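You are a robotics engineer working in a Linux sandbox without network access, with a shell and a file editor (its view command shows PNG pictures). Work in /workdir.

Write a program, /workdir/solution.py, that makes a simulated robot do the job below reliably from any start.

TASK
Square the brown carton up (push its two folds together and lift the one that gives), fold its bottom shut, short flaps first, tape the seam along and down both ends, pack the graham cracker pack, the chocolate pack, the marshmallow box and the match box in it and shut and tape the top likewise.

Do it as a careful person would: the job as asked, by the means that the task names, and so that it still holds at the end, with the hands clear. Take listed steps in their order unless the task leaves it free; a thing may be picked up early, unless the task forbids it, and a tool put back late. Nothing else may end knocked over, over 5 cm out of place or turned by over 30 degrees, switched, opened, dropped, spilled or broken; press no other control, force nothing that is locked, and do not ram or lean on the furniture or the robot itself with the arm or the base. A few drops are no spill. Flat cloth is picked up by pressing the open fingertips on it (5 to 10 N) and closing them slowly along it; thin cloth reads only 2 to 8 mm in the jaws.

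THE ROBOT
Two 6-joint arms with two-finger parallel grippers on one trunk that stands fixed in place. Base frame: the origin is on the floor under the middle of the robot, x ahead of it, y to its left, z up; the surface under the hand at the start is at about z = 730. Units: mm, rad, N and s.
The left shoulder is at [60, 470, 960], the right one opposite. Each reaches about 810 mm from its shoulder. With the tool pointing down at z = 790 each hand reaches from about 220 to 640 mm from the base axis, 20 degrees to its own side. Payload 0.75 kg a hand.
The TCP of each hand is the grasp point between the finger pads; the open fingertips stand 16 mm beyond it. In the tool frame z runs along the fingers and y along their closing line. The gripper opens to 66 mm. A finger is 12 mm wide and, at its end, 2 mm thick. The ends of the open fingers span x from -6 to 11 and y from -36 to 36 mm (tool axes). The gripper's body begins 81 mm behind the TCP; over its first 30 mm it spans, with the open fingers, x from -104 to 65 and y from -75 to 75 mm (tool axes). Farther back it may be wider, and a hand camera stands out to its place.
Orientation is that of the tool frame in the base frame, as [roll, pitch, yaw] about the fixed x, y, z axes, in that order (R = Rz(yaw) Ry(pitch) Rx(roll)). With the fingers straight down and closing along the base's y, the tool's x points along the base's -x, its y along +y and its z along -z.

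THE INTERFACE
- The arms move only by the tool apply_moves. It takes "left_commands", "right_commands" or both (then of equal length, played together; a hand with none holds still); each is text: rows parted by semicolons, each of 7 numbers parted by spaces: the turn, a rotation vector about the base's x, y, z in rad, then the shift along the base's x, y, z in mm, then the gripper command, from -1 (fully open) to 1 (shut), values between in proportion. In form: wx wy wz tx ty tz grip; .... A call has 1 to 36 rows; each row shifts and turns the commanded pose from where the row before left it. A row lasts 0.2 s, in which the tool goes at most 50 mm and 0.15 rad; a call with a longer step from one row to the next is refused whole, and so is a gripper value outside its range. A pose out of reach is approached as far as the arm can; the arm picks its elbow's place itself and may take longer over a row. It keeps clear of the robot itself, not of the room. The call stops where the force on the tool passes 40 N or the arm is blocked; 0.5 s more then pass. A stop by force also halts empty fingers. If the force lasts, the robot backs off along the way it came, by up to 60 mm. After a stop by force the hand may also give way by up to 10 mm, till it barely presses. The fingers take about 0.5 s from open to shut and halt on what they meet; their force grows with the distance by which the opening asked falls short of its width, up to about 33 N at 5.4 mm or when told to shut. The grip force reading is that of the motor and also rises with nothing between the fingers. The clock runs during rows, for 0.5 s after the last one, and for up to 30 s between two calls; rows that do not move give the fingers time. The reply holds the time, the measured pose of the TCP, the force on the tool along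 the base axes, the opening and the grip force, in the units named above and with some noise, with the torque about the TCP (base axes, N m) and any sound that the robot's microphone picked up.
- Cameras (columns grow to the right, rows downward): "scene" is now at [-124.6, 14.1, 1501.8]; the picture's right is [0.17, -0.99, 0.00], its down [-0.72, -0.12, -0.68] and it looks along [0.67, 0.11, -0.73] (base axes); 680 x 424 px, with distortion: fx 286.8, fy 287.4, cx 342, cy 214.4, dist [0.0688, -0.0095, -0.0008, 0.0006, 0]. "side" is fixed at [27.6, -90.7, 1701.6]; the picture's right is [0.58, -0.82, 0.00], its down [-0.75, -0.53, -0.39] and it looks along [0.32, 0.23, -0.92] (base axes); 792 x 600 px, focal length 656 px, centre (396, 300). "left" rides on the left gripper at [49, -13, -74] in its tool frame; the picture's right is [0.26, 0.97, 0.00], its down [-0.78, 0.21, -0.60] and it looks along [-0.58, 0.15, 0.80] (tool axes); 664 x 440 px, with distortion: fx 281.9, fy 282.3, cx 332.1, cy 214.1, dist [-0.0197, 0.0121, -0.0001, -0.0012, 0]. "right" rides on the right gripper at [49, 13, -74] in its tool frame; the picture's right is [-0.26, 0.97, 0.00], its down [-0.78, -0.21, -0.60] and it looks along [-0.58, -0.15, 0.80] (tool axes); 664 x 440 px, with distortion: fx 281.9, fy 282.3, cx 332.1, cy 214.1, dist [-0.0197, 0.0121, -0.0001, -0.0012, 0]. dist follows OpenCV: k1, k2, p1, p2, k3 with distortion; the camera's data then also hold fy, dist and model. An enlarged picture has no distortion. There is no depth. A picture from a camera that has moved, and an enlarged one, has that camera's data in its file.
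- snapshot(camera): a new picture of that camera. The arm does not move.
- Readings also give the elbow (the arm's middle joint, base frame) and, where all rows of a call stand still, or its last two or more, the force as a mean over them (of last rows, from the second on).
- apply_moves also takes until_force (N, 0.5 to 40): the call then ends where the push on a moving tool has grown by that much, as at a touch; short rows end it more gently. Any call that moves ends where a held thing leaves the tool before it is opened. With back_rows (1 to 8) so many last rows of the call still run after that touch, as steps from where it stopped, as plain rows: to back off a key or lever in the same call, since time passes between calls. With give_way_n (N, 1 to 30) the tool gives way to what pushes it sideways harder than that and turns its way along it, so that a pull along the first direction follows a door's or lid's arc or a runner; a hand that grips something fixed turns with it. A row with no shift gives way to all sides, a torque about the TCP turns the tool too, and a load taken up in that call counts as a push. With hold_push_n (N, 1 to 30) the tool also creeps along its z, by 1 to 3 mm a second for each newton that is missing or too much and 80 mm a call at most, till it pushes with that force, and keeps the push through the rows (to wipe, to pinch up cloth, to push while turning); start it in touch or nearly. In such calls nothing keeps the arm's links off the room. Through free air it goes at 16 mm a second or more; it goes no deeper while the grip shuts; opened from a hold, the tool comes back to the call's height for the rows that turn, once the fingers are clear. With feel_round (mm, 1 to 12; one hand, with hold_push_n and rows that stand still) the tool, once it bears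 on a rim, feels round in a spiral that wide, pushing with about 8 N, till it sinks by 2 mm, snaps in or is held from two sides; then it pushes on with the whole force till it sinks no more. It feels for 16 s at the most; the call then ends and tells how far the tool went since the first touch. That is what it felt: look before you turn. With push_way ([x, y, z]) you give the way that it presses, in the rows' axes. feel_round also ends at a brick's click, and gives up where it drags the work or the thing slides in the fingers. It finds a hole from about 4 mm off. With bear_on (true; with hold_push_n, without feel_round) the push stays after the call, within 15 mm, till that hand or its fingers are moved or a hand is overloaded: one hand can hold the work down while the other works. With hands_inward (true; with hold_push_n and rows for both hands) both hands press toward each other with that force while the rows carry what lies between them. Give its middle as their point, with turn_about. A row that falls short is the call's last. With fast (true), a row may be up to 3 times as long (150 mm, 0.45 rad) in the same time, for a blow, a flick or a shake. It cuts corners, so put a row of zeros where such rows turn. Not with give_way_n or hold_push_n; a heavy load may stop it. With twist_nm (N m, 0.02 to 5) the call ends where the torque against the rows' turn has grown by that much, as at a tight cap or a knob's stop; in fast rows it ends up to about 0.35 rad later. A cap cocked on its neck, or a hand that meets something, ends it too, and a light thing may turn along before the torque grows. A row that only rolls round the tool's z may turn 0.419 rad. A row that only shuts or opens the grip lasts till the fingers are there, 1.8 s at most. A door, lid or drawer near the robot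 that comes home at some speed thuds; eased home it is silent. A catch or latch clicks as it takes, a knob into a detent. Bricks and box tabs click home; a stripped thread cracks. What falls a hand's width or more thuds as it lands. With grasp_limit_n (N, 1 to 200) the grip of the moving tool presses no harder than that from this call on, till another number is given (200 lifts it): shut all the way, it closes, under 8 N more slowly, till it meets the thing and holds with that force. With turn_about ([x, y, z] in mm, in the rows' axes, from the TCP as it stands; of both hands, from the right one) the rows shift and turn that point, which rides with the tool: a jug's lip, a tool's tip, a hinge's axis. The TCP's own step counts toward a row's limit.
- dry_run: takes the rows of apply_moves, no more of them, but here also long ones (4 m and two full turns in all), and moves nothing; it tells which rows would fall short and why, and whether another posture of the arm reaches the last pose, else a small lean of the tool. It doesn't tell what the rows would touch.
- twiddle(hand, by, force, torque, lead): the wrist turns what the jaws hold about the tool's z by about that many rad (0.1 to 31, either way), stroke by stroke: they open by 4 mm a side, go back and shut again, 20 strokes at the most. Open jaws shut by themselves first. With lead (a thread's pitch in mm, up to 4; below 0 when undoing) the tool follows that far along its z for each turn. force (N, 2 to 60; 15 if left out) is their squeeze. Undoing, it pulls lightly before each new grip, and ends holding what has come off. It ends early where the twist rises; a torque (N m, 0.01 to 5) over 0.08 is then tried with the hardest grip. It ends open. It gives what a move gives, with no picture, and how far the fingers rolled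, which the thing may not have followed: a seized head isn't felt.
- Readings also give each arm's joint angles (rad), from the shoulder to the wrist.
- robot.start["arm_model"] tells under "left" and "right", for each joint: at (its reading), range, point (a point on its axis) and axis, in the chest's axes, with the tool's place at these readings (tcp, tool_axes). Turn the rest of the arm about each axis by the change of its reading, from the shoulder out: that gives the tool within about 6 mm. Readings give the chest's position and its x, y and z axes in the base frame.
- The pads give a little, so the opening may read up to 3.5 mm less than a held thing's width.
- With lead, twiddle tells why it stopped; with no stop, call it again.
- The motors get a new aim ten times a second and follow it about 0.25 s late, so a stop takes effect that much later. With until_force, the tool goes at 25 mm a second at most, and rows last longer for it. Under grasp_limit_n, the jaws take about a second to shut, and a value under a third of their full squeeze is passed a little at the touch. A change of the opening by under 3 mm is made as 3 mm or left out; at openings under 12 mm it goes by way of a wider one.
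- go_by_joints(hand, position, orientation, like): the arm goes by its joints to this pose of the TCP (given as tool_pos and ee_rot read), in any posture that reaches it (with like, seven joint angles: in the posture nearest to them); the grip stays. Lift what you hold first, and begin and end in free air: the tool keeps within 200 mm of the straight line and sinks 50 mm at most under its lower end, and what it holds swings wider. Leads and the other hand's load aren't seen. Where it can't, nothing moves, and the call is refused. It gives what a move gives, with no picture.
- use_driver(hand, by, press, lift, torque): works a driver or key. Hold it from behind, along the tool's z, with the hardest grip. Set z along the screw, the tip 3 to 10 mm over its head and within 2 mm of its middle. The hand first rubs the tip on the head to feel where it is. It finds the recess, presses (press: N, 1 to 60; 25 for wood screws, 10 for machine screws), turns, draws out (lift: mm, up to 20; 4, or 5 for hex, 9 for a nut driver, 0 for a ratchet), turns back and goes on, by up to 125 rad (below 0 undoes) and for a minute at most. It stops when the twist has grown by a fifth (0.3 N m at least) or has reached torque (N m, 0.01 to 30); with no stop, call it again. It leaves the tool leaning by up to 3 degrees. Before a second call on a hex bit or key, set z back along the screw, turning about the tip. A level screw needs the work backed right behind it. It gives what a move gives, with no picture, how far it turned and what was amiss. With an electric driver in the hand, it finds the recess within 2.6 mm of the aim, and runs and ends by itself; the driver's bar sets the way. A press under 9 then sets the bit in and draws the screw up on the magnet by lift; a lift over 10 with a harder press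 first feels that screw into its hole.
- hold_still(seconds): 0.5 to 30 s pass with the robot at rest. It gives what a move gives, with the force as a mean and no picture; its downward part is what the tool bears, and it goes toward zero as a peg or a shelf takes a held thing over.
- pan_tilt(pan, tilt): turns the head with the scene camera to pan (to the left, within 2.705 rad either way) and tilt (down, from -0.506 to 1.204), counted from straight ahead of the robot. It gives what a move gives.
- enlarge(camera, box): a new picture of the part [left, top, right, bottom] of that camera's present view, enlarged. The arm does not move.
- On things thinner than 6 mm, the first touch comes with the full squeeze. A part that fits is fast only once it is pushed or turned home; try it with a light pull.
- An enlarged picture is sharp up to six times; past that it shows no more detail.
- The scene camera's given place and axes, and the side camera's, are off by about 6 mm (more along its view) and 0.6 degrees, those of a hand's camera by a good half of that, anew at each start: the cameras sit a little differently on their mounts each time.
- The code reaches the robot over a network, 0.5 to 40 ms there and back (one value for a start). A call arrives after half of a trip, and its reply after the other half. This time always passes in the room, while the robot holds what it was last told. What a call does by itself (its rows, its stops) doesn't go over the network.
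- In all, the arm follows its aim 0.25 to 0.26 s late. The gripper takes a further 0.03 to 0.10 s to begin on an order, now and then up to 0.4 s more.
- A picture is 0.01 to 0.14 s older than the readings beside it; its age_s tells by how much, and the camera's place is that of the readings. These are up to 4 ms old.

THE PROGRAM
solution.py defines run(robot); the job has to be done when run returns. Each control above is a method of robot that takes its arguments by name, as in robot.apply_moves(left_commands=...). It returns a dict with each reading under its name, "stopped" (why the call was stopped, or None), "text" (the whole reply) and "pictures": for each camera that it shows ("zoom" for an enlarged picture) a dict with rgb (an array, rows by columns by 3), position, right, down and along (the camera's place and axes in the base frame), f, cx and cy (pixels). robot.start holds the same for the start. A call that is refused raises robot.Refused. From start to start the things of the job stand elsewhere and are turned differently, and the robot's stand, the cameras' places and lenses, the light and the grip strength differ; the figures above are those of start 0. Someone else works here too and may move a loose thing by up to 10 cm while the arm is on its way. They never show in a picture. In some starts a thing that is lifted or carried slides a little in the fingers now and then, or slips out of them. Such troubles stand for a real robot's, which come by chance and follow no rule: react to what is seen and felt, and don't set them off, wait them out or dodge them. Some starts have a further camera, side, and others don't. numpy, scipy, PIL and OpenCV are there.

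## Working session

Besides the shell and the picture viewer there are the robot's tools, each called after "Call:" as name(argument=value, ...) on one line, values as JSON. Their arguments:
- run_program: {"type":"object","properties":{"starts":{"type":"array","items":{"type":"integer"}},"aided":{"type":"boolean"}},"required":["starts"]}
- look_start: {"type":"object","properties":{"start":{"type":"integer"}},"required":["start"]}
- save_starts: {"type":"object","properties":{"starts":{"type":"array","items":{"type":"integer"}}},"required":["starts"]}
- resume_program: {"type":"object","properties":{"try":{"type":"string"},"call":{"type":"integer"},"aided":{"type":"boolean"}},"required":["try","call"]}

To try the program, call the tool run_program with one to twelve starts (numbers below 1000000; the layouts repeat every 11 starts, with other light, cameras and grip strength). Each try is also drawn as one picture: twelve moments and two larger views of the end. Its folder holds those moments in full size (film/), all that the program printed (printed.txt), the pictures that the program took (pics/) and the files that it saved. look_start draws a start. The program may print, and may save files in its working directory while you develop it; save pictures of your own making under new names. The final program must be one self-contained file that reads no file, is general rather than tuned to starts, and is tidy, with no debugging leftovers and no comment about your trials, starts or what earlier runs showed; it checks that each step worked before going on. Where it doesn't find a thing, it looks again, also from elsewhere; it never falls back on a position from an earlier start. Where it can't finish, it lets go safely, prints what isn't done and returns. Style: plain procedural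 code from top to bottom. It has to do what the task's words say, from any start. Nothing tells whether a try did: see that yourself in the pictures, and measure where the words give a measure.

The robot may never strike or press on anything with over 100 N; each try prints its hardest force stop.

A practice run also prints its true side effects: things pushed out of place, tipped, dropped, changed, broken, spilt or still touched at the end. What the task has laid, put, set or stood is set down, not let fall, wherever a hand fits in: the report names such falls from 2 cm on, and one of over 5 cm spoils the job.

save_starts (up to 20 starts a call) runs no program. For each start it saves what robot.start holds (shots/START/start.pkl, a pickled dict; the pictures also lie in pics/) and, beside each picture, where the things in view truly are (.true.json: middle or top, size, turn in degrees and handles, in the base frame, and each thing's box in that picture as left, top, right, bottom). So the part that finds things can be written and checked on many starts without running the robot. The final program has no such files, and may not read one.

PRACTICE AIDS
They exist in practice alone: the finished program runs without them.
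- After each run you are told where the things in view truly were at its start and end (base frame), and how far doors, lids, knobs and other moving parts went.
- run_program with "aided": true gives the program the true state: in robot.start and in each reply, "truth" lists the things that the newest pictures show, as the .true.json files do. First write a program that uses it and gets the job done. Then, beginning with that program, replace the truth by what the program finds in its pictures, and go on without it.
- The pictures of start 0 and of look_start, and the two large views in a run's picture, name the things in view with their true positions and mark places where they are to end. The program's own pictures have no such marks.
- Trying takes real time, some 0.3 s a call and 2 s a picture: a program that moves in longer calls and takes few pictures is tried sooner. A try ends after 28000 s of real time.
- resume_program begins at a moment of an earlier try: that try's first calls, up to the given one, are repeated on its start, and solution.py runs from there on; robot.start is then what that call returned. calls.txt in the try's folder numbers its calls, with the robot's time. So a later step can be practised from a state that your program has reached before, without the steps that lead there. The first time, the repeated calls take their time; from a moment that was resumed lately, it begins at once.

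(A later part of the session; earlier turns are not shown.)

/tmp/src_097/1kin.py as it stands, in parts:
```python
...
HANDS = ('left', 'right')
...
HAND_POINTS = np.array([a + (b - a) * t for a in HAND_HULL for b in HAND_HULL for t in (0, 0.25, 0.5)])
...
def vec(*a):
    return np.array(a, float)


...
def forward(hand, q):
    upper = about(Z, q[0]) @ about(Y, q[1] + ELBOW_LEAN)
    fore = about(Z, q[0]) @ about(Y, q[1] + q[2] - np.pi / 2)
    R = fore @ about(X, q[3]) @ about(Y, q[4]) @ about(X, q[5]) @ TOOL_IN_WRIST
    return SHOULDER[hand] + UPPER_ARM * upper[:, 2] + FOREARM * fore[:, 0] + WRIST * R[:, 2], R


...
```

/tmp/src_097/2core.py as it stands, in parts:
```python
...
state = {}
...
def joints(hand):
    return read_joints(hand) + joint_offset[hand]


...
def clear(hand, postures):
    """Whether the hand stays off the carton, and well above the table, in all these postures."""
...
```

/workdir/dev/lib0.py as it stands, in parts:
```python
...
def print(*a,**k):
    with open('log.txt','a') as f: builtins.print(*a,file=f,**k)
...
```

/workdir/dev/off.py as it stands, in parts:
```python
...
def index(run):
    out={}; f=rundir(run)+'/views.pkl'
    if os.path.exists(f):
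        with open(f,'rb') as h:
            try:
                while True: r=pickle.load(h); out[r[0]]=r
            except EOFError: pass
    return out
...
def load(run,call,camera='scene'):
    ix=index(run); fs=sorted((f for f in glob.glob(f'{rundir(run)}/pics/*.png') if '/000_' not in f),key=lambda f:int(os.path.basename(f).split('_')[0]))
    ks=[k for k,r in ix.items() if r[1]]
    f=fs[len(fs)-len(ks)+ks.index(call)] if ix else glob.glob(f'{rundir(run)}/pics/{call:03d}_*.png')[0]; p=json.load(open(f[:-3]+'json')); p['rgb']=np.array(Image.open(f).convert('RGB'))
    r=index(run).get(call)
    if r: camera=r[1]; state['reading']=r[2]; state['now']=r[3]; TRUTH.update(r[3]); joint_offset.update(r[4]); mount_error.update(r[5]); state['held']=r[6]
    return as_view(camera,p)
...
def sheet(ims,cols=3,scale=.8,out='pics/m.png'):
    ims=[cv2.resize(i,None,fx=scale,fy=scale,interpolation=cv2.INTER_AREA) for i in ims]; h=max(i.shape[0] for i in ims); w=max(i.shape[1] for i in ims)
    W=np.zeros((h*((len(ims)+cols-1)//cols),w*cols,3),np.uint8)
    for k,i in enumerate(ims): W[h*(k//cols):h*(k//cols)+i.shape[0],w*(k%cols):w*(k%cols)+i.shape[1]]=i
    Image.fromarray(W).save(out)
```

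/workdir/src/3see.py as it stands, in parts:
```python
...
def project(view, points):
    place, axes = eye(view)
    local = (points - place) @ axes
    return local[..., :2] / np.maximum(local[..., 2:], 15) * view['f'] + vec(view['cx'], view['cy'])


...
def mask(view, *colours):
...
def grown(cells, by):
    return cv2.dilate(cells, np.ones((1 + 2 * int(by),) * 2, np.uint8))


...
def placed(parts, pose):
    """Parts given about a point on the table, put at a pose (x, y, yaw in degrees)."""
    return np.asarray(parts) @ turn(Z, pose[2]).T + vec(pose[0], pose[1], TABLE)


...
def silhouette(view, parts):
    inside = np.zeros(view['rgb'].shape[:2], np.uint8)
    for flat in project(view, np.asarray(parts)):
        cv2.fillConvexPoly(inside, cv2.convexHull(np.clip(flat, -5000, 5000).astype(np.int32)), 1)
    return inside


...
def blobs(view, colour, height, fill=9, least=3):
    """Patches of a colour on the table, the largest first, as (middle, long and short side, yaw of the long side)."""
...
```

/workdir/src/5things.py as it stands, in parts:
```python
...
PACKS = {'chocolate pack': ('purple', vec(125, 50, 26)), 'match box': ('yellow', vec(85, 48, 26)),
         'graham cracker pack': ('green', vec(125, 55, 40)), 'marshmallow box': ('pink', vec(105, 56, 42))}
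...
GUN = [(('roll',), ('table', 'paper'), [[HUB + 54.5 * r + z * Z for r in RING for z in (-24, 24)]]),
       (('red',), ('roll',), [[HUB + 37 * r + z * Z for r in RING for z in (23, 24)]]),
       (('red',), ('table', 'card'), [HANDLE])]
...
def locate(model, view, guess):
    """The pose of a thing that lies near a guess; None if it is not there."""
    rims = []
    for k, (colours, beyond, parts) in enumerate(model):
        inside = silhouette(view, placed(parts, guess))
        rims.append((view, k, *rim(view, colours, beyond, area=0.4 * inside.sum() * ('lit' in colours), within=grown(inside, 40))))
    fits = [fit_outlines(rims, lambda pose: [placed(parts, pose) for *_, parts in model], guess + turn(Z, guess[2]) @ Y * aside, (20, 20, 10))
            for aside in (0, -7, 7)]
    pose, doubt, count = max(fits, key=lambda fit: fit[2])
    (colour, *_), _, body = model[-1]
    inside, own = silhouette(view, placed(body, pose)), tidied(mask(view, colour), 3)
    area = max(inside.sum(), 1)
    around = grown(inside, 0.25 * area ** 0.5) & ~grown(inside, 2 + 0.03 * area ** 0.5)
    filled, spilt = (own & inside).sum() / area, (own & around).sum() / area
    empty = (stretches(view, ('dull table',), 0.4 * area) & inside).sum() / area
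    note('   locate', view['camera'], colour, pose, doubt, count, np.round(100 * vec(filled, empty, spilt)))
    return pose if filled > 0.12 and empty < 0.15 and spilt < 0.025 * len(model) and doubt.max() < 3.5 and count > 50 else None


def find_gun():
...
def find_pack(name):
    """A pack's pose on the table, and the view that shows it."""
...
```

```bash
cd /workdir; cat > dev/scenetest.py <<'E'
exec(open('/workdir/dev/off.py').read())
from multiprocessing import Pool
def note(*a): state.setdefault('notes',[]).append(a)
def one(d):
    run=d[5:]; ix=index(run); out=[]; seen=set()
    for k,r in ix.items():
        if r[1]!='scene' or not r[4]['left'].any(): continue
        if min(abs(r[2][h+'_tool_pos'][1]) for h in HANDS)<490: continue
        T={}
        for n,x in r[3].items():
            name=next((p for p in PACKS if p in n),None) or ('gun' if n.endswith('tape gun') else None)
            if name and 'centre' in x and x['centre'][2]<765 and x.get('tilt',0)<3 and (abs(x['centre'][1])>70 or x['centre'][0]>500): T[name]=vec(*x['centre'][:2],x['yaw'])
        if not T: continue
        v=None
        for name,t in T.items():
            key=(name,tuple(np.round(t/8)),k//150)
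            if key in seen: continue
            v=v or load(run,k); c=project(v,placed(0*Z,t))
            if np.any(c<60) or np.any(c>vec(*v['rgb'].shape[1::-1])-60): continue
            seen.add(key); globals()['looks']=lambda *a:[v]; state['notes']=[]
            try: p=find_gun() if name=='gun' else find_pack(name)[0]; e=p-t; e[2]=(e[2]+90)%180-90
            except Trouble: e=None
            out.append((run,k,name,t,e,state['notes']))
    return out
if __name__=='__main__':
    with Pool(2) as P: R=sum(P.map(one,sorted(sum((glob.glob('runs/'+a+'*') for a in sys.argv[1:]),[]))),[])
    for name in list(PACKS)+['gun']:
        E=np.array([o[4] for o in R if o[2]==name and o[4] is not None]); print(name,len(E),'/',sum(o[2]==name for o in R),E.mean(0),E.std(0),np.abs(E).max(0),np.percentile([o[5][-1][-1] for o in R if o[2]==name and o[4] is not None],(0,50,100),axis=0).T.tolist())
    for o in R:
        if o[4] is None or np.abs(o[4]).max()>13: print(*o[:5],*[n[3:] for n in o[5][:2]])
E
time OMP_NUM_THREADS=1 python3 -W ignore dev/scenetest.py 097 093 | cut -c1-300
```

```text
chocolate pack 33 / 50 [-2.   0.2 -0. ] [3.2 2.8 0.6] [8.4 5.8 1.2] [[52.0, 58.0, 69.0], [0.0, 1.0, 4.0], [0.0, 0.0, 1.0]]
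match box 41 / 63 [-1.6  1.4 -0.4] [3.1 2.9 1.2] [12.1  7.3  3.8] [[74.0, 83.0, 91.0], [0.0, 0.0, 1.0], [0.0, 0.0, 0.0]]
graham cracker pack 33 / 46 [-1.   0.8  0.1] [2.9 2.2 0.4] [6.5 4.3 1. ] [[63.0, 68.0, 79.0], [1.0, 2.0, 4.0], [0.0, 0.0, 0.0]]
marshmallow box 41 / 42 [-1.7  0.7  0.3] [3.2 3.2 1.6] [8.2 6.7 3.2] [[39.0, 91.0, 97.0], [0.0, 0.0, 1.0], [0.0, 0.0, 0.0]]
gun 42 / 56 [-0.1  3.4  0.2] [4.9 2.9 2. ] [15.5  9.9  3.9] [[85.0, 93.5, 96.0], [0.0, 1.0, 3.0], [0.0, 5.0, 7.0]]
093_start11 324 gun [ 462. -465.   56.] None (array([ 463.4, -458.3,   52.6]), array([0.6, 0.6, 0.7]), 412, array([90.,  1.,  9.]))
093_start11 450 gun [ 468. -464.   55.] None (array([ 469.1, -457.3,   52.5]), array([0.5, 0.5, 0.6]), 418, array([89.,  2.,  9.])) (array([ 450.5, -469.2, -146.9]), array([6.1, 5.3, 9.2]), 15, array([38.,  1., 26.]))
093_start11 568 gun [ 469. -465.   55.] None (array([ 470.5, -458.6,   52.6]), array([0.5, 0.5, 0.6]), 427, array([89.,  2.,  8.])) (array([ 451.4, -470.2, -146.3]), array([6.4, 5.7, 9.2]), 15, array([36.,  1., 27.]))
093_start12 643 match box [427. -79.  48.] None (array([443.8, -87.5,  48. ]), array([20., 20., 10.]), 0, array([44.,  0.,  0.])) (array([443.8, -87.5,  78. ]), array([20., 20., 10.]), 0, array([44.,  0.,  0.]))
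093_start12 672 graham cracker pack [ 399. -121.   79.] None (array([410.6, -33. ,  80.9]), array([7.4, 3.6, 9. ]), 84, array([0., 1., 0.])) (array([430.8, -35.9, 140.2]), array([ 9.3, 11.2,  2.6]), 68, array([1., 0., 0.]))
093_start12 672 chocolate pack [ 331. -100. -100.] None
093_start12 672 match box [ 470. -124.   78.] None (array([ 563.6, -130.2,   79.8]), array([0.9, 3.3, 1.7]), 77, array([0., 1., 0.])) (array([ 565.7, -119.2,   81. ]), array([1. , 3.4, 2.2]), 80, array([0., 0., 0.]))
093_start12 792 graham cracker pack [ 402. -126.   79.] None
093_start12 792 chocolate pack [ 334. -106. -100.] None
093_start12 792 match box [ 474. -129.   79.] None
097_start13 315 gun [ 473. -459.   54.] None (array([ 467.9, -453.8,   50.6]), array([0.6, 0.6, 0.6]), 416, array([91.,  2.,  9.]))
097_start13 434 gun [ 476. -453.   56.] None (array([ 446.4, -457.3, -146.9]), array([4.9, 4.5, 8.9]), 20, array([31.,  2., 28.])) (array([ 471.7, -447.9,   51.6]), array([0.7, 0.7, 0.6]), 320, array([89.,  3.,  9.]))
097_start13 748 match box [ 426.  -83. -133.] None (array([441.5, -88.5,  45. ]), array([20., 20., 10.]), 0, array([48.,  0.,  0.])) (array([441.5, -88.5,  75. ]), array([20., 20., 10.]), 0, array([48.,  0.,  0.]))
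097_start13 767 match box [ 421.  -91. -134.] None (array([435., -96.,  45.]), array([20., 20., 10.]), 0, array([48.,  0.,  0.])) (array([435., -96.,  75.]), array([20., 20., 10.]), 0, array([48.,  0.,  0.]))
097_start13 799 graham cracker pack [ 403. -116. -102.] None (array([417.9,   1.7,  52.8]), array([1.4, 1.8, 1.5]), 105, array([0., 7., 1.])) (array([478.1, -22.7, 114.7]), array([9.7, 1.3, 8.8]), 79, array([0., 1., 0.]))
097_start13 799 chocolate pack [ 331. -113. -100.] None
097_start13 799 match box [ 470. -128. -102.] None
097_start13 922 graham cracker pack [ 406. -121. -101.] None
097_start13 922 chocolate pack [ 334. -119. -100.] None
097_start13 922 match box [ 473. -132. -102.] None
097_start13 1032 graham cracker pack [ 410. -129. -100.] None
097_start13 1032 chocolate pack [ 338. -128.  -99.] None
097_start13 1032 match box [ 478. -139. -100.] None
097_start13 1067 chocolate pack [ 338. -128.  -99.] None
097_start14 76 gun [ 483. -453.   56.] [-13.1  -0.1   0.6] (array([ 469.9, -453.1,   56.6]), array([0.4, 0.5, 0.4]), 388, array([94.,  1.,  6.]))
097_start14 150 gun [ 483. -453.   56.] None
097_start14 374 gun [ 481. -446.   56.] None (array([ 464.4, -444.5,   53.5]), array([0.6, 0.6, 0.6]), 324, array([91.,  2.,  8.]))
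097_start14 679 match box [420. -81.  53.] None (array([430.6, -93.5,  46. ]), array([20., 20., 10.]), 0, array([45.,  0.,  0.])) (array([430.6, -93.5,  76. ]), array([20., 20., 10.]), 0, array([44.,  0.,  0.]))
097_start14 693 match box [419. -84.  52.] None (array([429., -97.,  45.]), array([20., 20., 10.]), 0, array([45.,  0.,  0.])) (array([429., -97.,  75.]), array([20., 20., 10.]), 0, array([45.,  0.,  0.]))
097_start14 726 graham cracker pack [ 405. -121. -101.] None
097_start14 726 chocolate pack [339. -95. -99.] None
097_start14 726 match box [ 470. -130.   83.] None (array([ 556. , -140.2,   81.9]), array([1.8, 3.5, 3.7]), 52, array([0., 0., 0.])) (array([ 559.6, -124.9,   81.5]), array([1. , 3.7, 2.1]), 80, array([0., 1., 0.]))
097_start14 852 graham cracker pack [ 406. -121. -100.] None
097_start14 852 chocolate pack [339. -96. -99.] None
097_start14 852 match box [ 471. -130.   83.] None
097_start14 858 gun [ 486. -447.   57.] [-15.5   0.7  -2.8] (array([ 470.5, -446.3,   54.2]), array([0.5, 0.5, 0.4]), 392, array([92.,  2.,  6.]))
097_start15 263 gun [ 465. -457.   55.] None (array([ 467.1, -451. ,   52.5]), array([0.6, 0.6, 0.6]), 321, array([92.,  2.,  8.])) (array([ 444.1, -461.8, -148. ]), array([5.8, 5.4, 9. ]), 19, array([35.,  0., 27.]))
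097_start15 381 gun [ 465. -454.   55.] None (array([ 467.5, -447.5,   52.7]), array([0.6, 0.6, 0.6]), 307, array([92.,  2.,  8.])) (array([ 451.9, -463.1, -146.9]), array([7.9, 6.3, 9.4]), 19, array([44.,  1., 23.]))
097_start15 668 match box [ 417.  -84. -131.] None (array([437.7, -86.4,  47.1]), array([20., 20., 10.]), 0, array([49.,  0.,  0.])) (array([437.7, -86.4,  77.1]), array([20., 20., 10.]), 0, array([48.,  0.,  1.]))
097_start15 700 graham cracker pack [ 395. -121. -101.] None (array([ 400.3, -211.7,  191. ]), array([1.1, 4.2, 3.5]), 47, array([1., 0., 0.])) (array([ 395.1, -193.2,  198.4]), array([ 6.3, 18.7,  6.1]), 48, array([1., 0., 0.]))
097_start15 700 chocolate pack [ 328.  -94. -102.] None
097_start15 700 match box [ 466. -124. -100.] None (array([555.6, -93.8, 171.3]), array([1.7, 8.5, 4. ]), 46, array([3., 0., 0.])) (array([512.2, -92.6, 210.5]), array([19.9, 19.9, 10. ]), 14, array([3., 0., 0.]))
097_start15 825 graham cracker pack [ 400. -125. -101.] None
097_start15 825 chocolate pack [ 332.  -98. -102.] None
097_start15 825 match box [ 471. -127. -100.] None
097_start16 213 gun [ 476. -448.   57.] None (array([ 466.6, -446.9,   54. ]), array([0.7, 0.7, 0.6]), 306, array([91.,  2.,  8.])) (array([ 441.8, -456.2, -145.5]), array([4.1, 3.9, 8.9]), 26, array([29.,  1., 28.]))
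097_start16 328 gun [ 479. -447.   55.] None (array([ 469.1, -445.7,   52.4]), array([0.7, 0.7, 0.6]), 298, array([89.,  3.,  8.])) (array([ 446.1, -456.9, -144.2]), array([5.6, 4.6, 8.9]), 22, array([30.,  2., 27.]))
097_start17 196 gun [ 467. -459.   55.] None (array([ 467.5, -455.8,   51.6]), array([0.6, 0.6, 0.7]), 302, array([90.,  2.,  8.])) (array([ 443.8, -465.7, -147.9]), array([5.4, 4.9, 8.6]), 21, array([34.,  2., 27.]))
097_start18 171 chocolate pack [395. 224. -94.] None (array([394.3, 222.9,  86.7]), array([0.7, 0.9, 1.1]), 102, array([69.,  0.,  5.])) (array([394.2, 222.9,  87.3]), array([0.7, 0.9, 1.1]), 102, array([69.,  1.,  5.]))
097_start18 219 gun [ 464. -461.   55.] None
097_start18 332 gun [ 465. -459.   55.] None
097_start18 337 chocolate pack [395. 224. -94.] None (array([394.4, 222.6,  86.8]), array([1.2, 1.7, 1.8]), 60, array([67.,  1.,  9.])) (array([395.6, 222.6,  96.4]), array([2.2, 1.9, 3.8]), 59, array([63.,  8.,  8.]))
097_start18 337 marshmallow box [477. 292.  84.] None (array([478.7, 277.7,  92. ]), array([6.3, 3.4, 8.5]), 21, array([35.,  7.,  0.])) (array([499.5, 277.1, 120.3]), array([17.5, 11.1,  9.8]), 8, array([36.,  3.,  2.]))
097_start18 337 match box [594. 332.  90.] None (array([591.6, 329. ,  90.6]), array([1.9, 1.5, 3.7]), 51, array([83.,  1.,  0.])) (array([599.5, 296.7, 121.6]), array([4.7, 3.7, 8.9]), 20, array([49., 23., 19.]))
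097_start18 480 chocolate pack [395. 224. -94.] None (array([394.7, 222.7,  86.5]), array([0.8, 1.2, 1.1]), 81, array([69.,  0.,  7.])) (array([395. , 223.1,  88.2]), array([1. , 1.2, 1.8]), 76, array([70.,  1.,  7.]))
097_start18 719 match box [413. -91.  48.] None (array([ 435.2, -100.5,   43. ]), array([20., 20., 10.]), 0, array([40.,  0.,  0.])) (array([ 435.2, -100.5,   73. ]), array([20., 20., 10.]), 0, array([40.,  0.,  0.]))
097_start18 749 graham cracker pack [ 393. -121. -102.] None
097_start18 749 chocolate pack [ 323. -109. -103.] None
097_start18 749 match box [ 460. -133.   79.] None (array([ 556.8, -151.3,   79.2]), array([1. , 3.2, 1.8]), 81, array([0., 0., 0.])) (array([ 561.7, -125.6,   81. ]), array([0.9, 3.6, 2. ]), 80, array([0., 1., 0.]))
097_start18 874 graham cracker pack [ 393. -121. -102.] None
097_start18 874 chocolate pack [ 324. -109. -103.] None
097_start18 874 match box [ 460. -133.   79.] None (array([307.9, -86.7,  81.7]), array([4.9, 3.7, 7.4]), 22, array([18.,  0.,  0.])) (array([ 299.1, -136.1,  108.8]), array([18.3,  8.3, 10. ]), 12, array([7., 3., 7.]))
097_start21 601 match box [ 420.  -93. -134.] None (array([439., -95.,  45.]), array([20., 20., 10.]), 0, array([45.,  0.,  0.])) (array([439., -95.,  75.]), array([20., 20., 10.]), 0, array([45.,  0.,  0.]))
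097_start21 633 graham cracker pack [ 395. -127.   79.] None
097_start21 633 chocolate pack [ 328. -105.   78.] None
097_start21 633 match box [ 468. -131. -102.] None (array([ 551.1, -102. ,  172. ]), array([ 1.8, 10.8,  3.7]), 45, array([3., 0., 0.])) (array([ 509.7, -106.2,  210. ]), array([19.8, 19.8, 10. ]), 18, array([3., 0., 0.]))
097_start21 752 graham cracker pack [ 396. -127.   79.] None
097_start21 752 chocolate pack [ 328. -105.   78.] None
097_start21 752 match box [ 469. -131. -101.] None
real	0m40.437s
user	0m48.699s
sys	0m3.455s
```

```bash
cd /workdir; python3 - <<'E'
import sys; sys.path.insert(0,'dev'); from sub import sub
sub('src/5things.py',("""    around = grown(inside, 0.25 * area ** 0.5) & ~grown(inside, 2 + 0.03 * area ** 0.5)
    filled, spilt = (own & inside).sum() / area, (own & around).sum() / area
""","""    past_ends = silhouette(view, placed(np.array(body) * vec(1.35, 1, 1), pose)) & ~grown(inside, 2 + 0.03 * area ** 0.5)
    filled, spilt = (own & inside).sum() / area, (own & past_ends).sum() / area
"""),("spilt < 0.025 * len(model) and","spilt < 0.025 and"))
sub('dev/scenetest.py',("(abs(x['centre'][1])>70 or x['centre'][0]>500)","(x['centre'][1]>70 or x['centre'][0]>520 or name=='gun')"))
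E
OMP_NUM_THREADS=1 python3 -W ignore dev/scenetest.py 097 093 | cut -c1-300;  OMP_NUM_THREADS=1 python3 -W ignore dev/packtest.py | cut -c1-250
```

```text
chocolate pack 36 / 36 [-1.9  0.1  0. ] [3.1 2.7 0.6] [8.4 5.8 1.2] [[52.0, 58.0, 69.0], [0.0, 1.0, 4.0], [0.0, 0.0, 0.0]]
match box 41 / 42 [-1.6  1.4 -0.4] [3.1 2.9 1.2] [12.1  7.3  3.8] [[74.0, 83.0, 91.0], [0.0, 0.0, 1.0], [0.0, 0.0, 0.0]]
graham cracker pack 33 / 33 [-1.   0.8  0.1] [2.9 2.2 0.4] [6.5 4.3 1. ] [[63.0, 68.0, 79.0], [1.0, 2.0, 4.0], [0.0, 0.0, 0.0]]
marshmallow box 41 / 42 [-1.7  0.7  0.3] [3.2 3.2 1.6] [8.2 6.7 3.2] [[39.0, 91.0, 97.0], [0.0, 0.0, 1.0], [0.0, 0.0, 0.0]]
gun 53 / 56 [-0.8  3.7 -0.5] [5.4 2.8 2.2] [16.6  9.9  4.4] [[85.0, 92.0, 96.0], [0.0, 1.0, 3.0], [0.0, 0.0, 0.0]]
097_start14 76 gun [ 483. -453.   56.] [-13.1  -0.1   0.6] (array([ 469.9, -453.1,   56.6]), array([0.4, 0.5, 0.4]), 388, array([94.,  1.,  0.]))
097_start14 150 gun [ 483. -453.   56.] None
097_start14 374 gun [ 481. -446.   56.] [-16.6   1.5  -2.5] (array([ 464.4, -444.5,   53.5]), array([0.6, 0.6, 0.6]), 324, array([91.,  2.,  0.]))
097_start14 858 gun [ 486. -447.   57.] [-15.5   0.7  -2.8] (array([ 470.5, -446.3,   54.2]), array([0.5, 0.5, 0.4]), 392, array([92.,  2.,  0.]))
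097_start18 219 gun [ 464. -461.   55.] None
097_start18 332 gun [ 465. -459.   55.] None
097_start18 337 marshmallow box [477. 292.  84.] None (array([478.7, 277.7,  92. ]), array([6.3, 3.4, 8.5]), 21, array([35.,  7.,  0.])) (array([499.5, 277.1, 120.3]), array([17.5, 11.1,  9.8]), 8, array([36.,  3.,  0.]))
097_start18 337 match box [594. 332.  90.] None (array([591.6, 329. ,  90.6]), array([1.9, 1.5, 3.7]), 51, array([83.,  1.,  0.])) (array([599.5, 296.7, 121.6]), array([4.7, 3.7, 8.9]), 20, array([49., 23.,  7.]))
chocolate pack ok 93 / 93 mean [ 0.8  0.2 -0.1] sd [2.5 4.6 0.7] max [5.8 8.9 1.5] false 0
match box ok 120 / 120 mean [0.2 0.7 0.2] sd [3.2 4.7 0.7] max [7.  8.9 1.7] false 0
graham cracker pack ok 96 / 96 mean [0.1 0.8 0.3] sd [2.4 4.  0.8] max [6.1 9.1 2. ] false 2
marshmallow box ok 54 / 54 mean [ 0.5 -1.8 -0.1] sd [4.  3.3 0.8] max [6.6 7.5 1.7] false 0
gun ok 227 / 234 mean [2.2 1.7 0.3] sd [6.3 3.6 0.7] max [14.9 11.2  2.2] false 0
chocolate pack [[28.0, 42.0, 58.0, 72.0, 75.0], [0.0, 0.0, 0.0, 1.0, 2.0], [0.0, 0.0, 0.0, 0.0, 0.0]]
match box [[46.0, 55.7, 87.5, 94.0, 96.0], [0.0, 0.0, 1.0, 1.0, 2.0], [0.0, 0.0, 0.0, 0.0, 0.0]]
graham cracker pack [[23.0, 26.1, 38.5, 68.30000000000001, 70.0], [0.0, 0.0, 1.0, 5.0, 7.0], [0.0, 0.0, 0.0, 0.0, 0.0]]
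marshmallow box [[84.0, 86.7, 94.5, 97.0, 98.0], [0.0, 0.0, 0.0, 1.0, 1.0], [0.0, 0.0, 0.0, 0.0, 0.0]]
gun [[62.0, 73.7, 80.0, 86.0, 88.0], [0.0, 0.0, 1.0, 1.0, 15.0], [0.0, 0.0, 0.0, 0.0, 5.0]]
091_start8 528 graham 134 [[1.0, -1.0, -0.0], [1.0, -2.0, 0.0], [1.0, -1.0, -0.0]] [([2.0, -46.0, 0.0], [43.0, 5.0, 2.0])] [0.3 0.4 0.4] 129 [41.  1.  0.]
093_start11 352 gun 125 [None, None, None] [] [0.3 0.4 0.1] 366 [75.  1.  4.]
093_start11 468 gun 125 [None, None, None] [] [0.4 0.4 0.2] 289 [76.  0.  5.]
093_start12 269 gun 80 [[3.0, 5.0, -1.0], [3.0, 5.0, 0.0], None] [] [1.9 0.8 3.2] 125 [62. 15.  0.]
097_start17 534 graham 133 [[-1.0, -1.0, 2.0], [-1.0, -1.0, 2.0], [-1.0, -1.0, 2.0]] [([3.0, -42.0, 2.0], [27.0, 6.0, 1.0])] [0.3 0.4 0.4] 178 [25.  3.  0.]
```

```bash
cd /workdir; python3 - <<'E'
import sys; sys.path.insert(0,'dev'); from sub import sub
sub('src/5things.py',("    return pose if filled > 0.12 and empty < 0.15 and spilt < 0.025 and doubt.max() < 3.5 and count > 50 else None","    there = filled > 0.12 and empty < 0.18 and (spilt < 0.025 or model is GUN)\n    return pose if there and doubt.max() < 3.5 and count > 50 else None"))
E
cat > /tmp/g.py <<'E'
exec(open('/workdir/dev/off.py').read())
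ims=[]
for run,k in (('097_start14',150),('097_start18',219),('097_start18',332)):
    v=load(run,k); print(run,k,[(np.round(m),round(l),round(s)) for m,l,s,_ in blobs(v,'red',45,fill=3)[:4]])
    im=v['rgb'].copy(); im[mask(v,'red')>0]=(255,0,255); ims+=[v['rgb'],im]
sheet(ims,2,.8)
E
python3 /tmp/g.py
```

```text
097_start14 150 [(array([ 489., -425.]), 70, 70), (array([ 430., -478.]), 87, 43)]
097_start18 219 [(array([ 488., -433.]), 74, 72), (array([ 440., -506.]), 59, 49), (array([ 415., -457.]), 27, 18)]
097_start18 332 [(array([ 489., -432.]), 72, 70), (array([ 439., -508.]), 68, 49), (array([ 417., -456.]), 28, 18)]
```

View /workdir/pics/m.png

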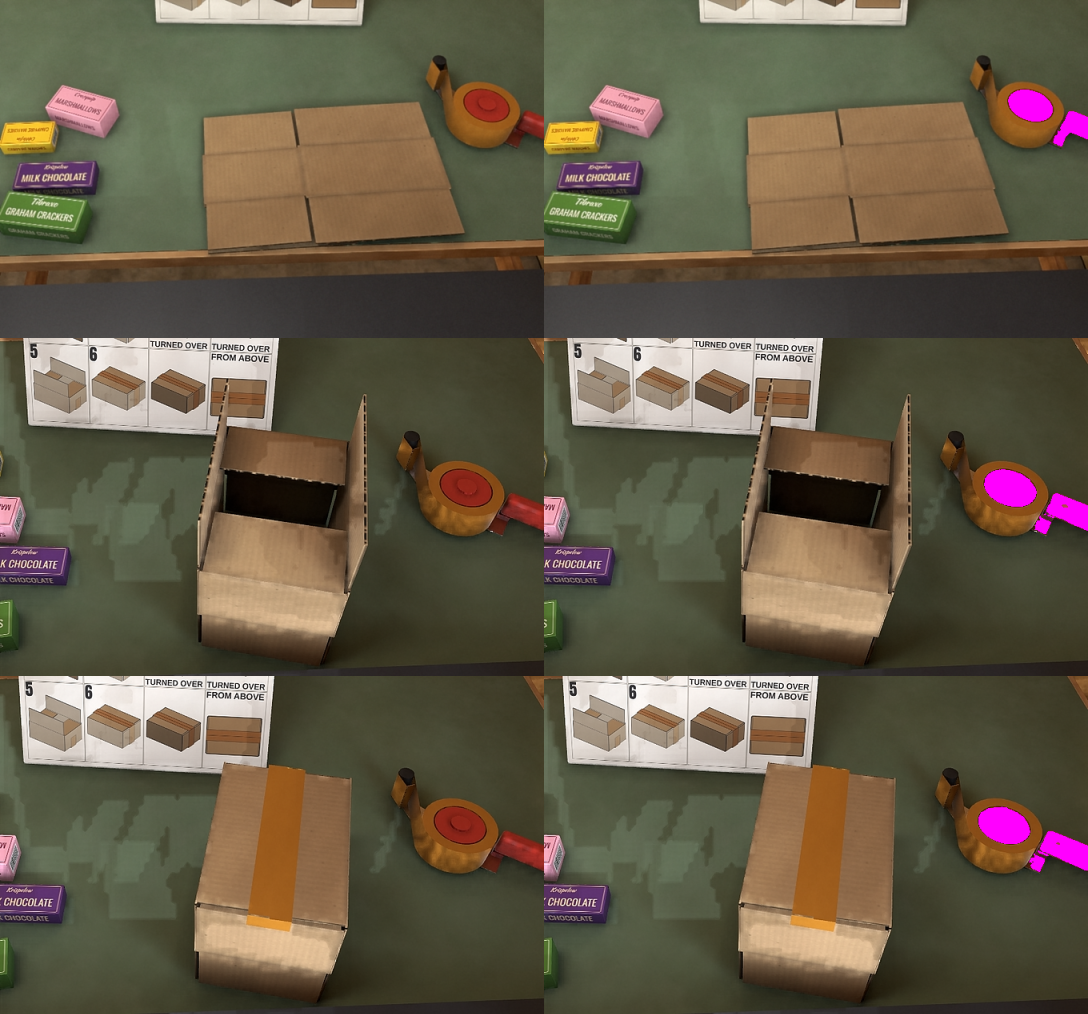

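```bash
cd /workdir; cat runs/097_start19/log.txt | cut -c1-200; cat > /tmp/g.py <<'E'
exec(open('/workdir/dev/off.py').read())
for s in range(31):
    f=f'shots/{s}/start.pkl'
    if not os.path.exists(f): continue
    st=pickle.load(open(f,'rb')); state['reading']=st; o=[s]
    for h in HANDS:
        q=joints(h); p,R=forward(h,q); hull=p+HAND_POINTS@R.T
        o+=[p,np.round(q,1),clear(h,[q])]
    print(*o)
E
python3 /tmp/g.py; cat dev/mock.py | head -80
```

```text
== survey call 2 t 1.6
FAILED Trouble('the right hand finds no free way') travel:404 < park:635 < survey:705 < <module>:1
0 [ 386.9  337.6 1046.8] [-0.4 -0.   1.6  0.   1.5 -0.4] True [ 402.8 -111.2  963.8] [ 0.8  0.5  1.1 -0.   1.5  0.8] True
1 [343.9 346.2 987.5] [-0.4 -0.1  2.  -0.   1.3 -0.4] True [ 285.4  -52.  1024.1] [ 1.1  0.4  1.1 -0.   1.6  1.1] True
2 [ 369.1  196.3 1011.4] [-0.7  0.2  1.5  0.   1.5 -0.7] True [ 272.6  -99.3 1066.3] [ 1.1  0.2  1.2 -0.   1.7  1. ] True
3 [375.6 266.4 960. ] [-0.6  0.1  1.8 -0.   1.3 -0.6] True [350.6 -46.1 962.7] [1.  0.6 1.  0.  1.5 1. ] True
4 [487.9 342.4 963.4] [-0.3  0.3  1.4  0.   1.4 -0.3] True [ 289.   -22.7 1040.8] [1.1 0.6 0.8 0.  1.8 1.1] True
5 [ 336.8  306.3 1028. ] [-0.5 -0.1  1.8  0.   1.5 -0.5] True [ 288.8  -26.5 1051.9] [1.1 0.6 0.8 0.  1.8 1.1] True
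6 [ 341.9  394.  1053.1] [-0.3 -0.2  1.8  0.   1.5 -0.3] True [ 287.5  -38.2 1040.2] [ 1.1  0.5  0.9 -0.   1.7  1.1] True
7 [ 391.8  288.  1014.6] [-0.5  0.1  1.6  0.   1.4 -0.5] True [ 288.9  -25.1 1059.5] [ 1.1  0.6  0.7 -0.   1.9  1.1] True
8 [374.5 287.1 990.7] [-0.5  0.   1.7  0.   1.4 -0.5] True [ 288.3  -30.6 1051.2] [ 1.1  0.5  0.8 -0.   1.8  1.1] True
9 [ 375.9  371.1 1031. ] [-0.3 -0.1  1.8 -0.   1.5 -0.3] True [ 288.2  -31.7 1067.1] [ 1.1  0.6  0.7 -0.   1.9  1.1] True
10 [ 352.7  269.1 1051.5] [-0.6 -0.   1.6  0.   1.5 -0.6] True [350.6 -44.9 983.3] [ 1.   0.6  0.9 -0.   1.6  1. ] True
11 [ 357.5  217.3 1059. ] [-0.7  0.1  1.4  0.   1.6 -0.7] True [ 280.1  -75.1 1055.4] [1.1 0.3 1.1 0.  1.7 1.1] True
12 [432.5 379.7 964.5] [-0.2  0.1  1.7 -0.   1.3 -0.2] True [ 286.5  -46.6 1052.6] [ 1.1  0.5  0.9 -0.   1.8  1.1] True
13 [408.3 203.  967.7] [-0.7  0.3  1.5  0.   1.4 -0.7] True [342.9 -86.1 982.4] [ 0.9  0.4  1.2 -0.   1.5  0.9] True
14 [ 356.1  219.  1044.5] [-0.7  0.1  1.5 -0.   1.6 -0.7] True [ 288.6  -26.8 1045.5] [1.1 0.6 0.8 0.  1.8 1.1] True
15 [ 415.8  262.8 1034.2] [-0.5  0.2  1.4  0.   1.6 -0.5] True [406.5 -95.6 963. ] [0.8 0.6 1.  0.  1.5 0.8] True
16 [ 417.3  413.  1017.9] [-0.2  0.   1.7  0.   1.4 -0.2] True [289.3   9.7 937.4] [1.1 0.7 1.  0.  1.5 1.1] True
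17 [ 403.9  372.1 1027.3] [-0.3  0.   1.7  0.   1.5 -0.3] True [288.7   9.8 938. ] [1.1 0.7 0.9 0.  1.5 1.1] True
18 [ 422.1  320.7 1032.2] [-0.4  0.1  1.5  0.   1.5 -0.4] True [ 353.5  -22.2 1021.5] [1.  0.8 0.5 0.  1.9 1. ] True
19 [ 311.3  344.8 1055.8] [-0.5 -0.3  1.9  0.   1.5 -0.5] True [ 353.9  -11.6 1011.5] [ 1.   0.8  0.4 -0.   1.9  1. ] True
20 [ 389.6  278.8 1044.5] [-0.5  0.1  1.5 -0.   1.5 -0.5] True [ 351.6  -39.1 1029.3] [1.  0.7 0.7 0.  1.8 1. ] True
21 [ 413.7  288.8 1016.3] [-0.5  0.1  1.5  0.   1.5 -0.5] True [346.  -75.  999.3] [ 0.9  0.5  1.1 -0.   1.6  0.9] True
22 [434.6 314.5 980.6] [-0.4  0.2  1.6  0.   1.4 -0.4] True [ 286.4  -45.7 1046.2] [ 1.1  0.5  1.  -0.   1.7  1.1] True
23 [ 376.9  306.2 1033.6] [-0.5  0.   1.7  0.   1.5 -0.5] True [353.2 -24.1 964.9] [ 1.   0.7  0.8 -0.   1.6  1. ] True
24 [ 359.5  213.6 1004.4] [-0.7  0.1  1.6  0.   1.4 -0.7] True [283.1 -62.9 939. ] [ 1.1  0.4  1.4 -0.   1.3  1.1] True
25 [ 352.3  277.7 1015.2] [-0.6 -0.   1.7 -0.   1.4 -0.6] True [ 286.4  -41.5 1065.8] [ 1.1  0.5  0.8 -0.   1.8  1.1] True
26 [ 409.8  359.5 1049.1] [-0.3  0.   1.6  0.   1.6 -0.3] True [ 287.6  -37.7 1061.8] [1.1 0.5 0.8 0.  1.8 1.1] True
27 [439.3 396.5 977. ] [-0.2  0.1  1.7  0.   1.3 -0.2] True [353.3  -5.9 958.8] [1.  0.8 0.7 0.  1.7 1. ] True
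28 [393.9 396.7 981.6] [-0.2 -0.   1.9  0.   1.3 -0.2] True [289.2  -0.4 938. ] [1.1 0.6 1.  0.  1.5 1.1] True
29 [ 369.6  366.3 1018.9] [-0.3 -0.1  1.8  0.   1.4 -0.3] True [ 289.9   -7.7 1056.2] [1.1 0.7 0.5 0.  1.9 1.1] True
30 [370.2 360.7 962.2] [-0.3 -0.   1.9  0.   1.2 -0.3] True [ 353.5  -24.6 1025.5] [ 1.   0.8  0.5 -0.   1.9  1. ] True
import sys,pickle,json,glob,os,numpy as np,traceback
os.makedirs('/tmp/mock',exist_ok=True); os.chdir('/tmp/mock')
def one(st):
    if os.path.exists('log.txt'): os.remove('log.txt')
    G={}; exec(compile(open('/workdir/solution.py').read(),'solution.py','exec'),G)
    start=pickle.load(open(f'/workdir/shots/{st}/start.pkl','rb')); T={}
    for f in glob.glob(f'/workdir/shots/{st}/pics/*.true.json'):
        for t in json.load(open(f))['things']: T[t['name']]=t
    GUN={2:(470,-415,5),4:(535,-439,-3),5:(438,-366,33),7:(480,-440,5),8:(414,-388,-8),9:(420,-400,10),10:(474,-416,10)}
    if 'red tape gun' not in T: g=GUN[st]; T['red tape gun']=dict(name='red tape gun',centre=[g[0],g[1],759],yaw=g[2],tilt=0)
    start['truth']=list(T.values())
    class Rb:
        class Refused(Exception): pass
        def __init__(s): s.start=start; s.r=dict(start); s.r['stopped']=None; s.r['text']=''; s.n=0
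        def put(s,h):
            q=G['state'][h]['q']-G['joint_offset'][h]; p,R=G['forward'](h,q)
            s.r[h+'_tool_pos']=list(p); s.r[h+'_ee_rot']=list(G['Rotation'].from_matrix(R).as_euler('xyz'))
            s.r[h+'_joint angles']=list(np.insert(q*G['JOINT_SIGN'][h],2,0)); s.r[h+'_finger_gap']=G['state'][h]['gap']
        def apply_moves(s,**k):
            s.n+=1
            for h in('left','right'):
                if h+'_commands' in k:
                    A=np.array([[float(x) for x in r.split()] for r in k[h+'_commands'].split(';')])
                    if np.linalg.norm(A[:,3:6],axis=1).max()>50 or np.linalg.norm(A[:,:3],axis=1).max()>.15: print('ROW TOO LONG')
                s.put(h)
            s.r['t']=round(s.r['t']+.5+.2*len(A),1); return dict(s.r)
        def enlarge(s,camera,box):
            assert box[2]>box[0] and box[3]>box[1] and min(box)>=0,box
            return {'pictures':{'zoom':start['pictures'][camera]},'truth':start['truth']}
        def snapshot(s,camera): return {'pictures':{camera:start['pictures'][camera]},'truth':start['truth']}
        def __getattr__(s,n): return lambda **k: dict(s.r,pictures=None)
    rb=Rb()
    if G['RESUME']:
        _,d,jo,_,_=pickle.loads(G['zlib'].decompress(G['base64'].b64decode(G['RESUME']))); G['state'].update(d); G['joint_offset'].update(jo); rb.put('left'); rb.put('right'); start.update(rb.r)
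    G['T']=T; exec(open('/workdir/dev/stubs.py').read(),G)
    G['run'](rb); L=open('log.txt').read()
    print(st,[l for l in L.split('\n') if l.startswith('FAILED')] or 'ok',rb.n,'moves',rb.r['t'],'s')
    if 'v' in sys.argv: print(L)
    print('   tight:',*[f'{k[0]}/{k[1]} r{v[0]:.0f} j{v[1]:.2f} d{v[2]:.0f};' for k,v in G['REACH'].items() if (v[0]>585 or v[1]<.15 or v[2]<15) and k[0]!='survey'])
for a in sys.argv[1:]:
    if a=='all': [one(s) for s in range(11)]
    elif a not in 'vq': one(int(a))
```

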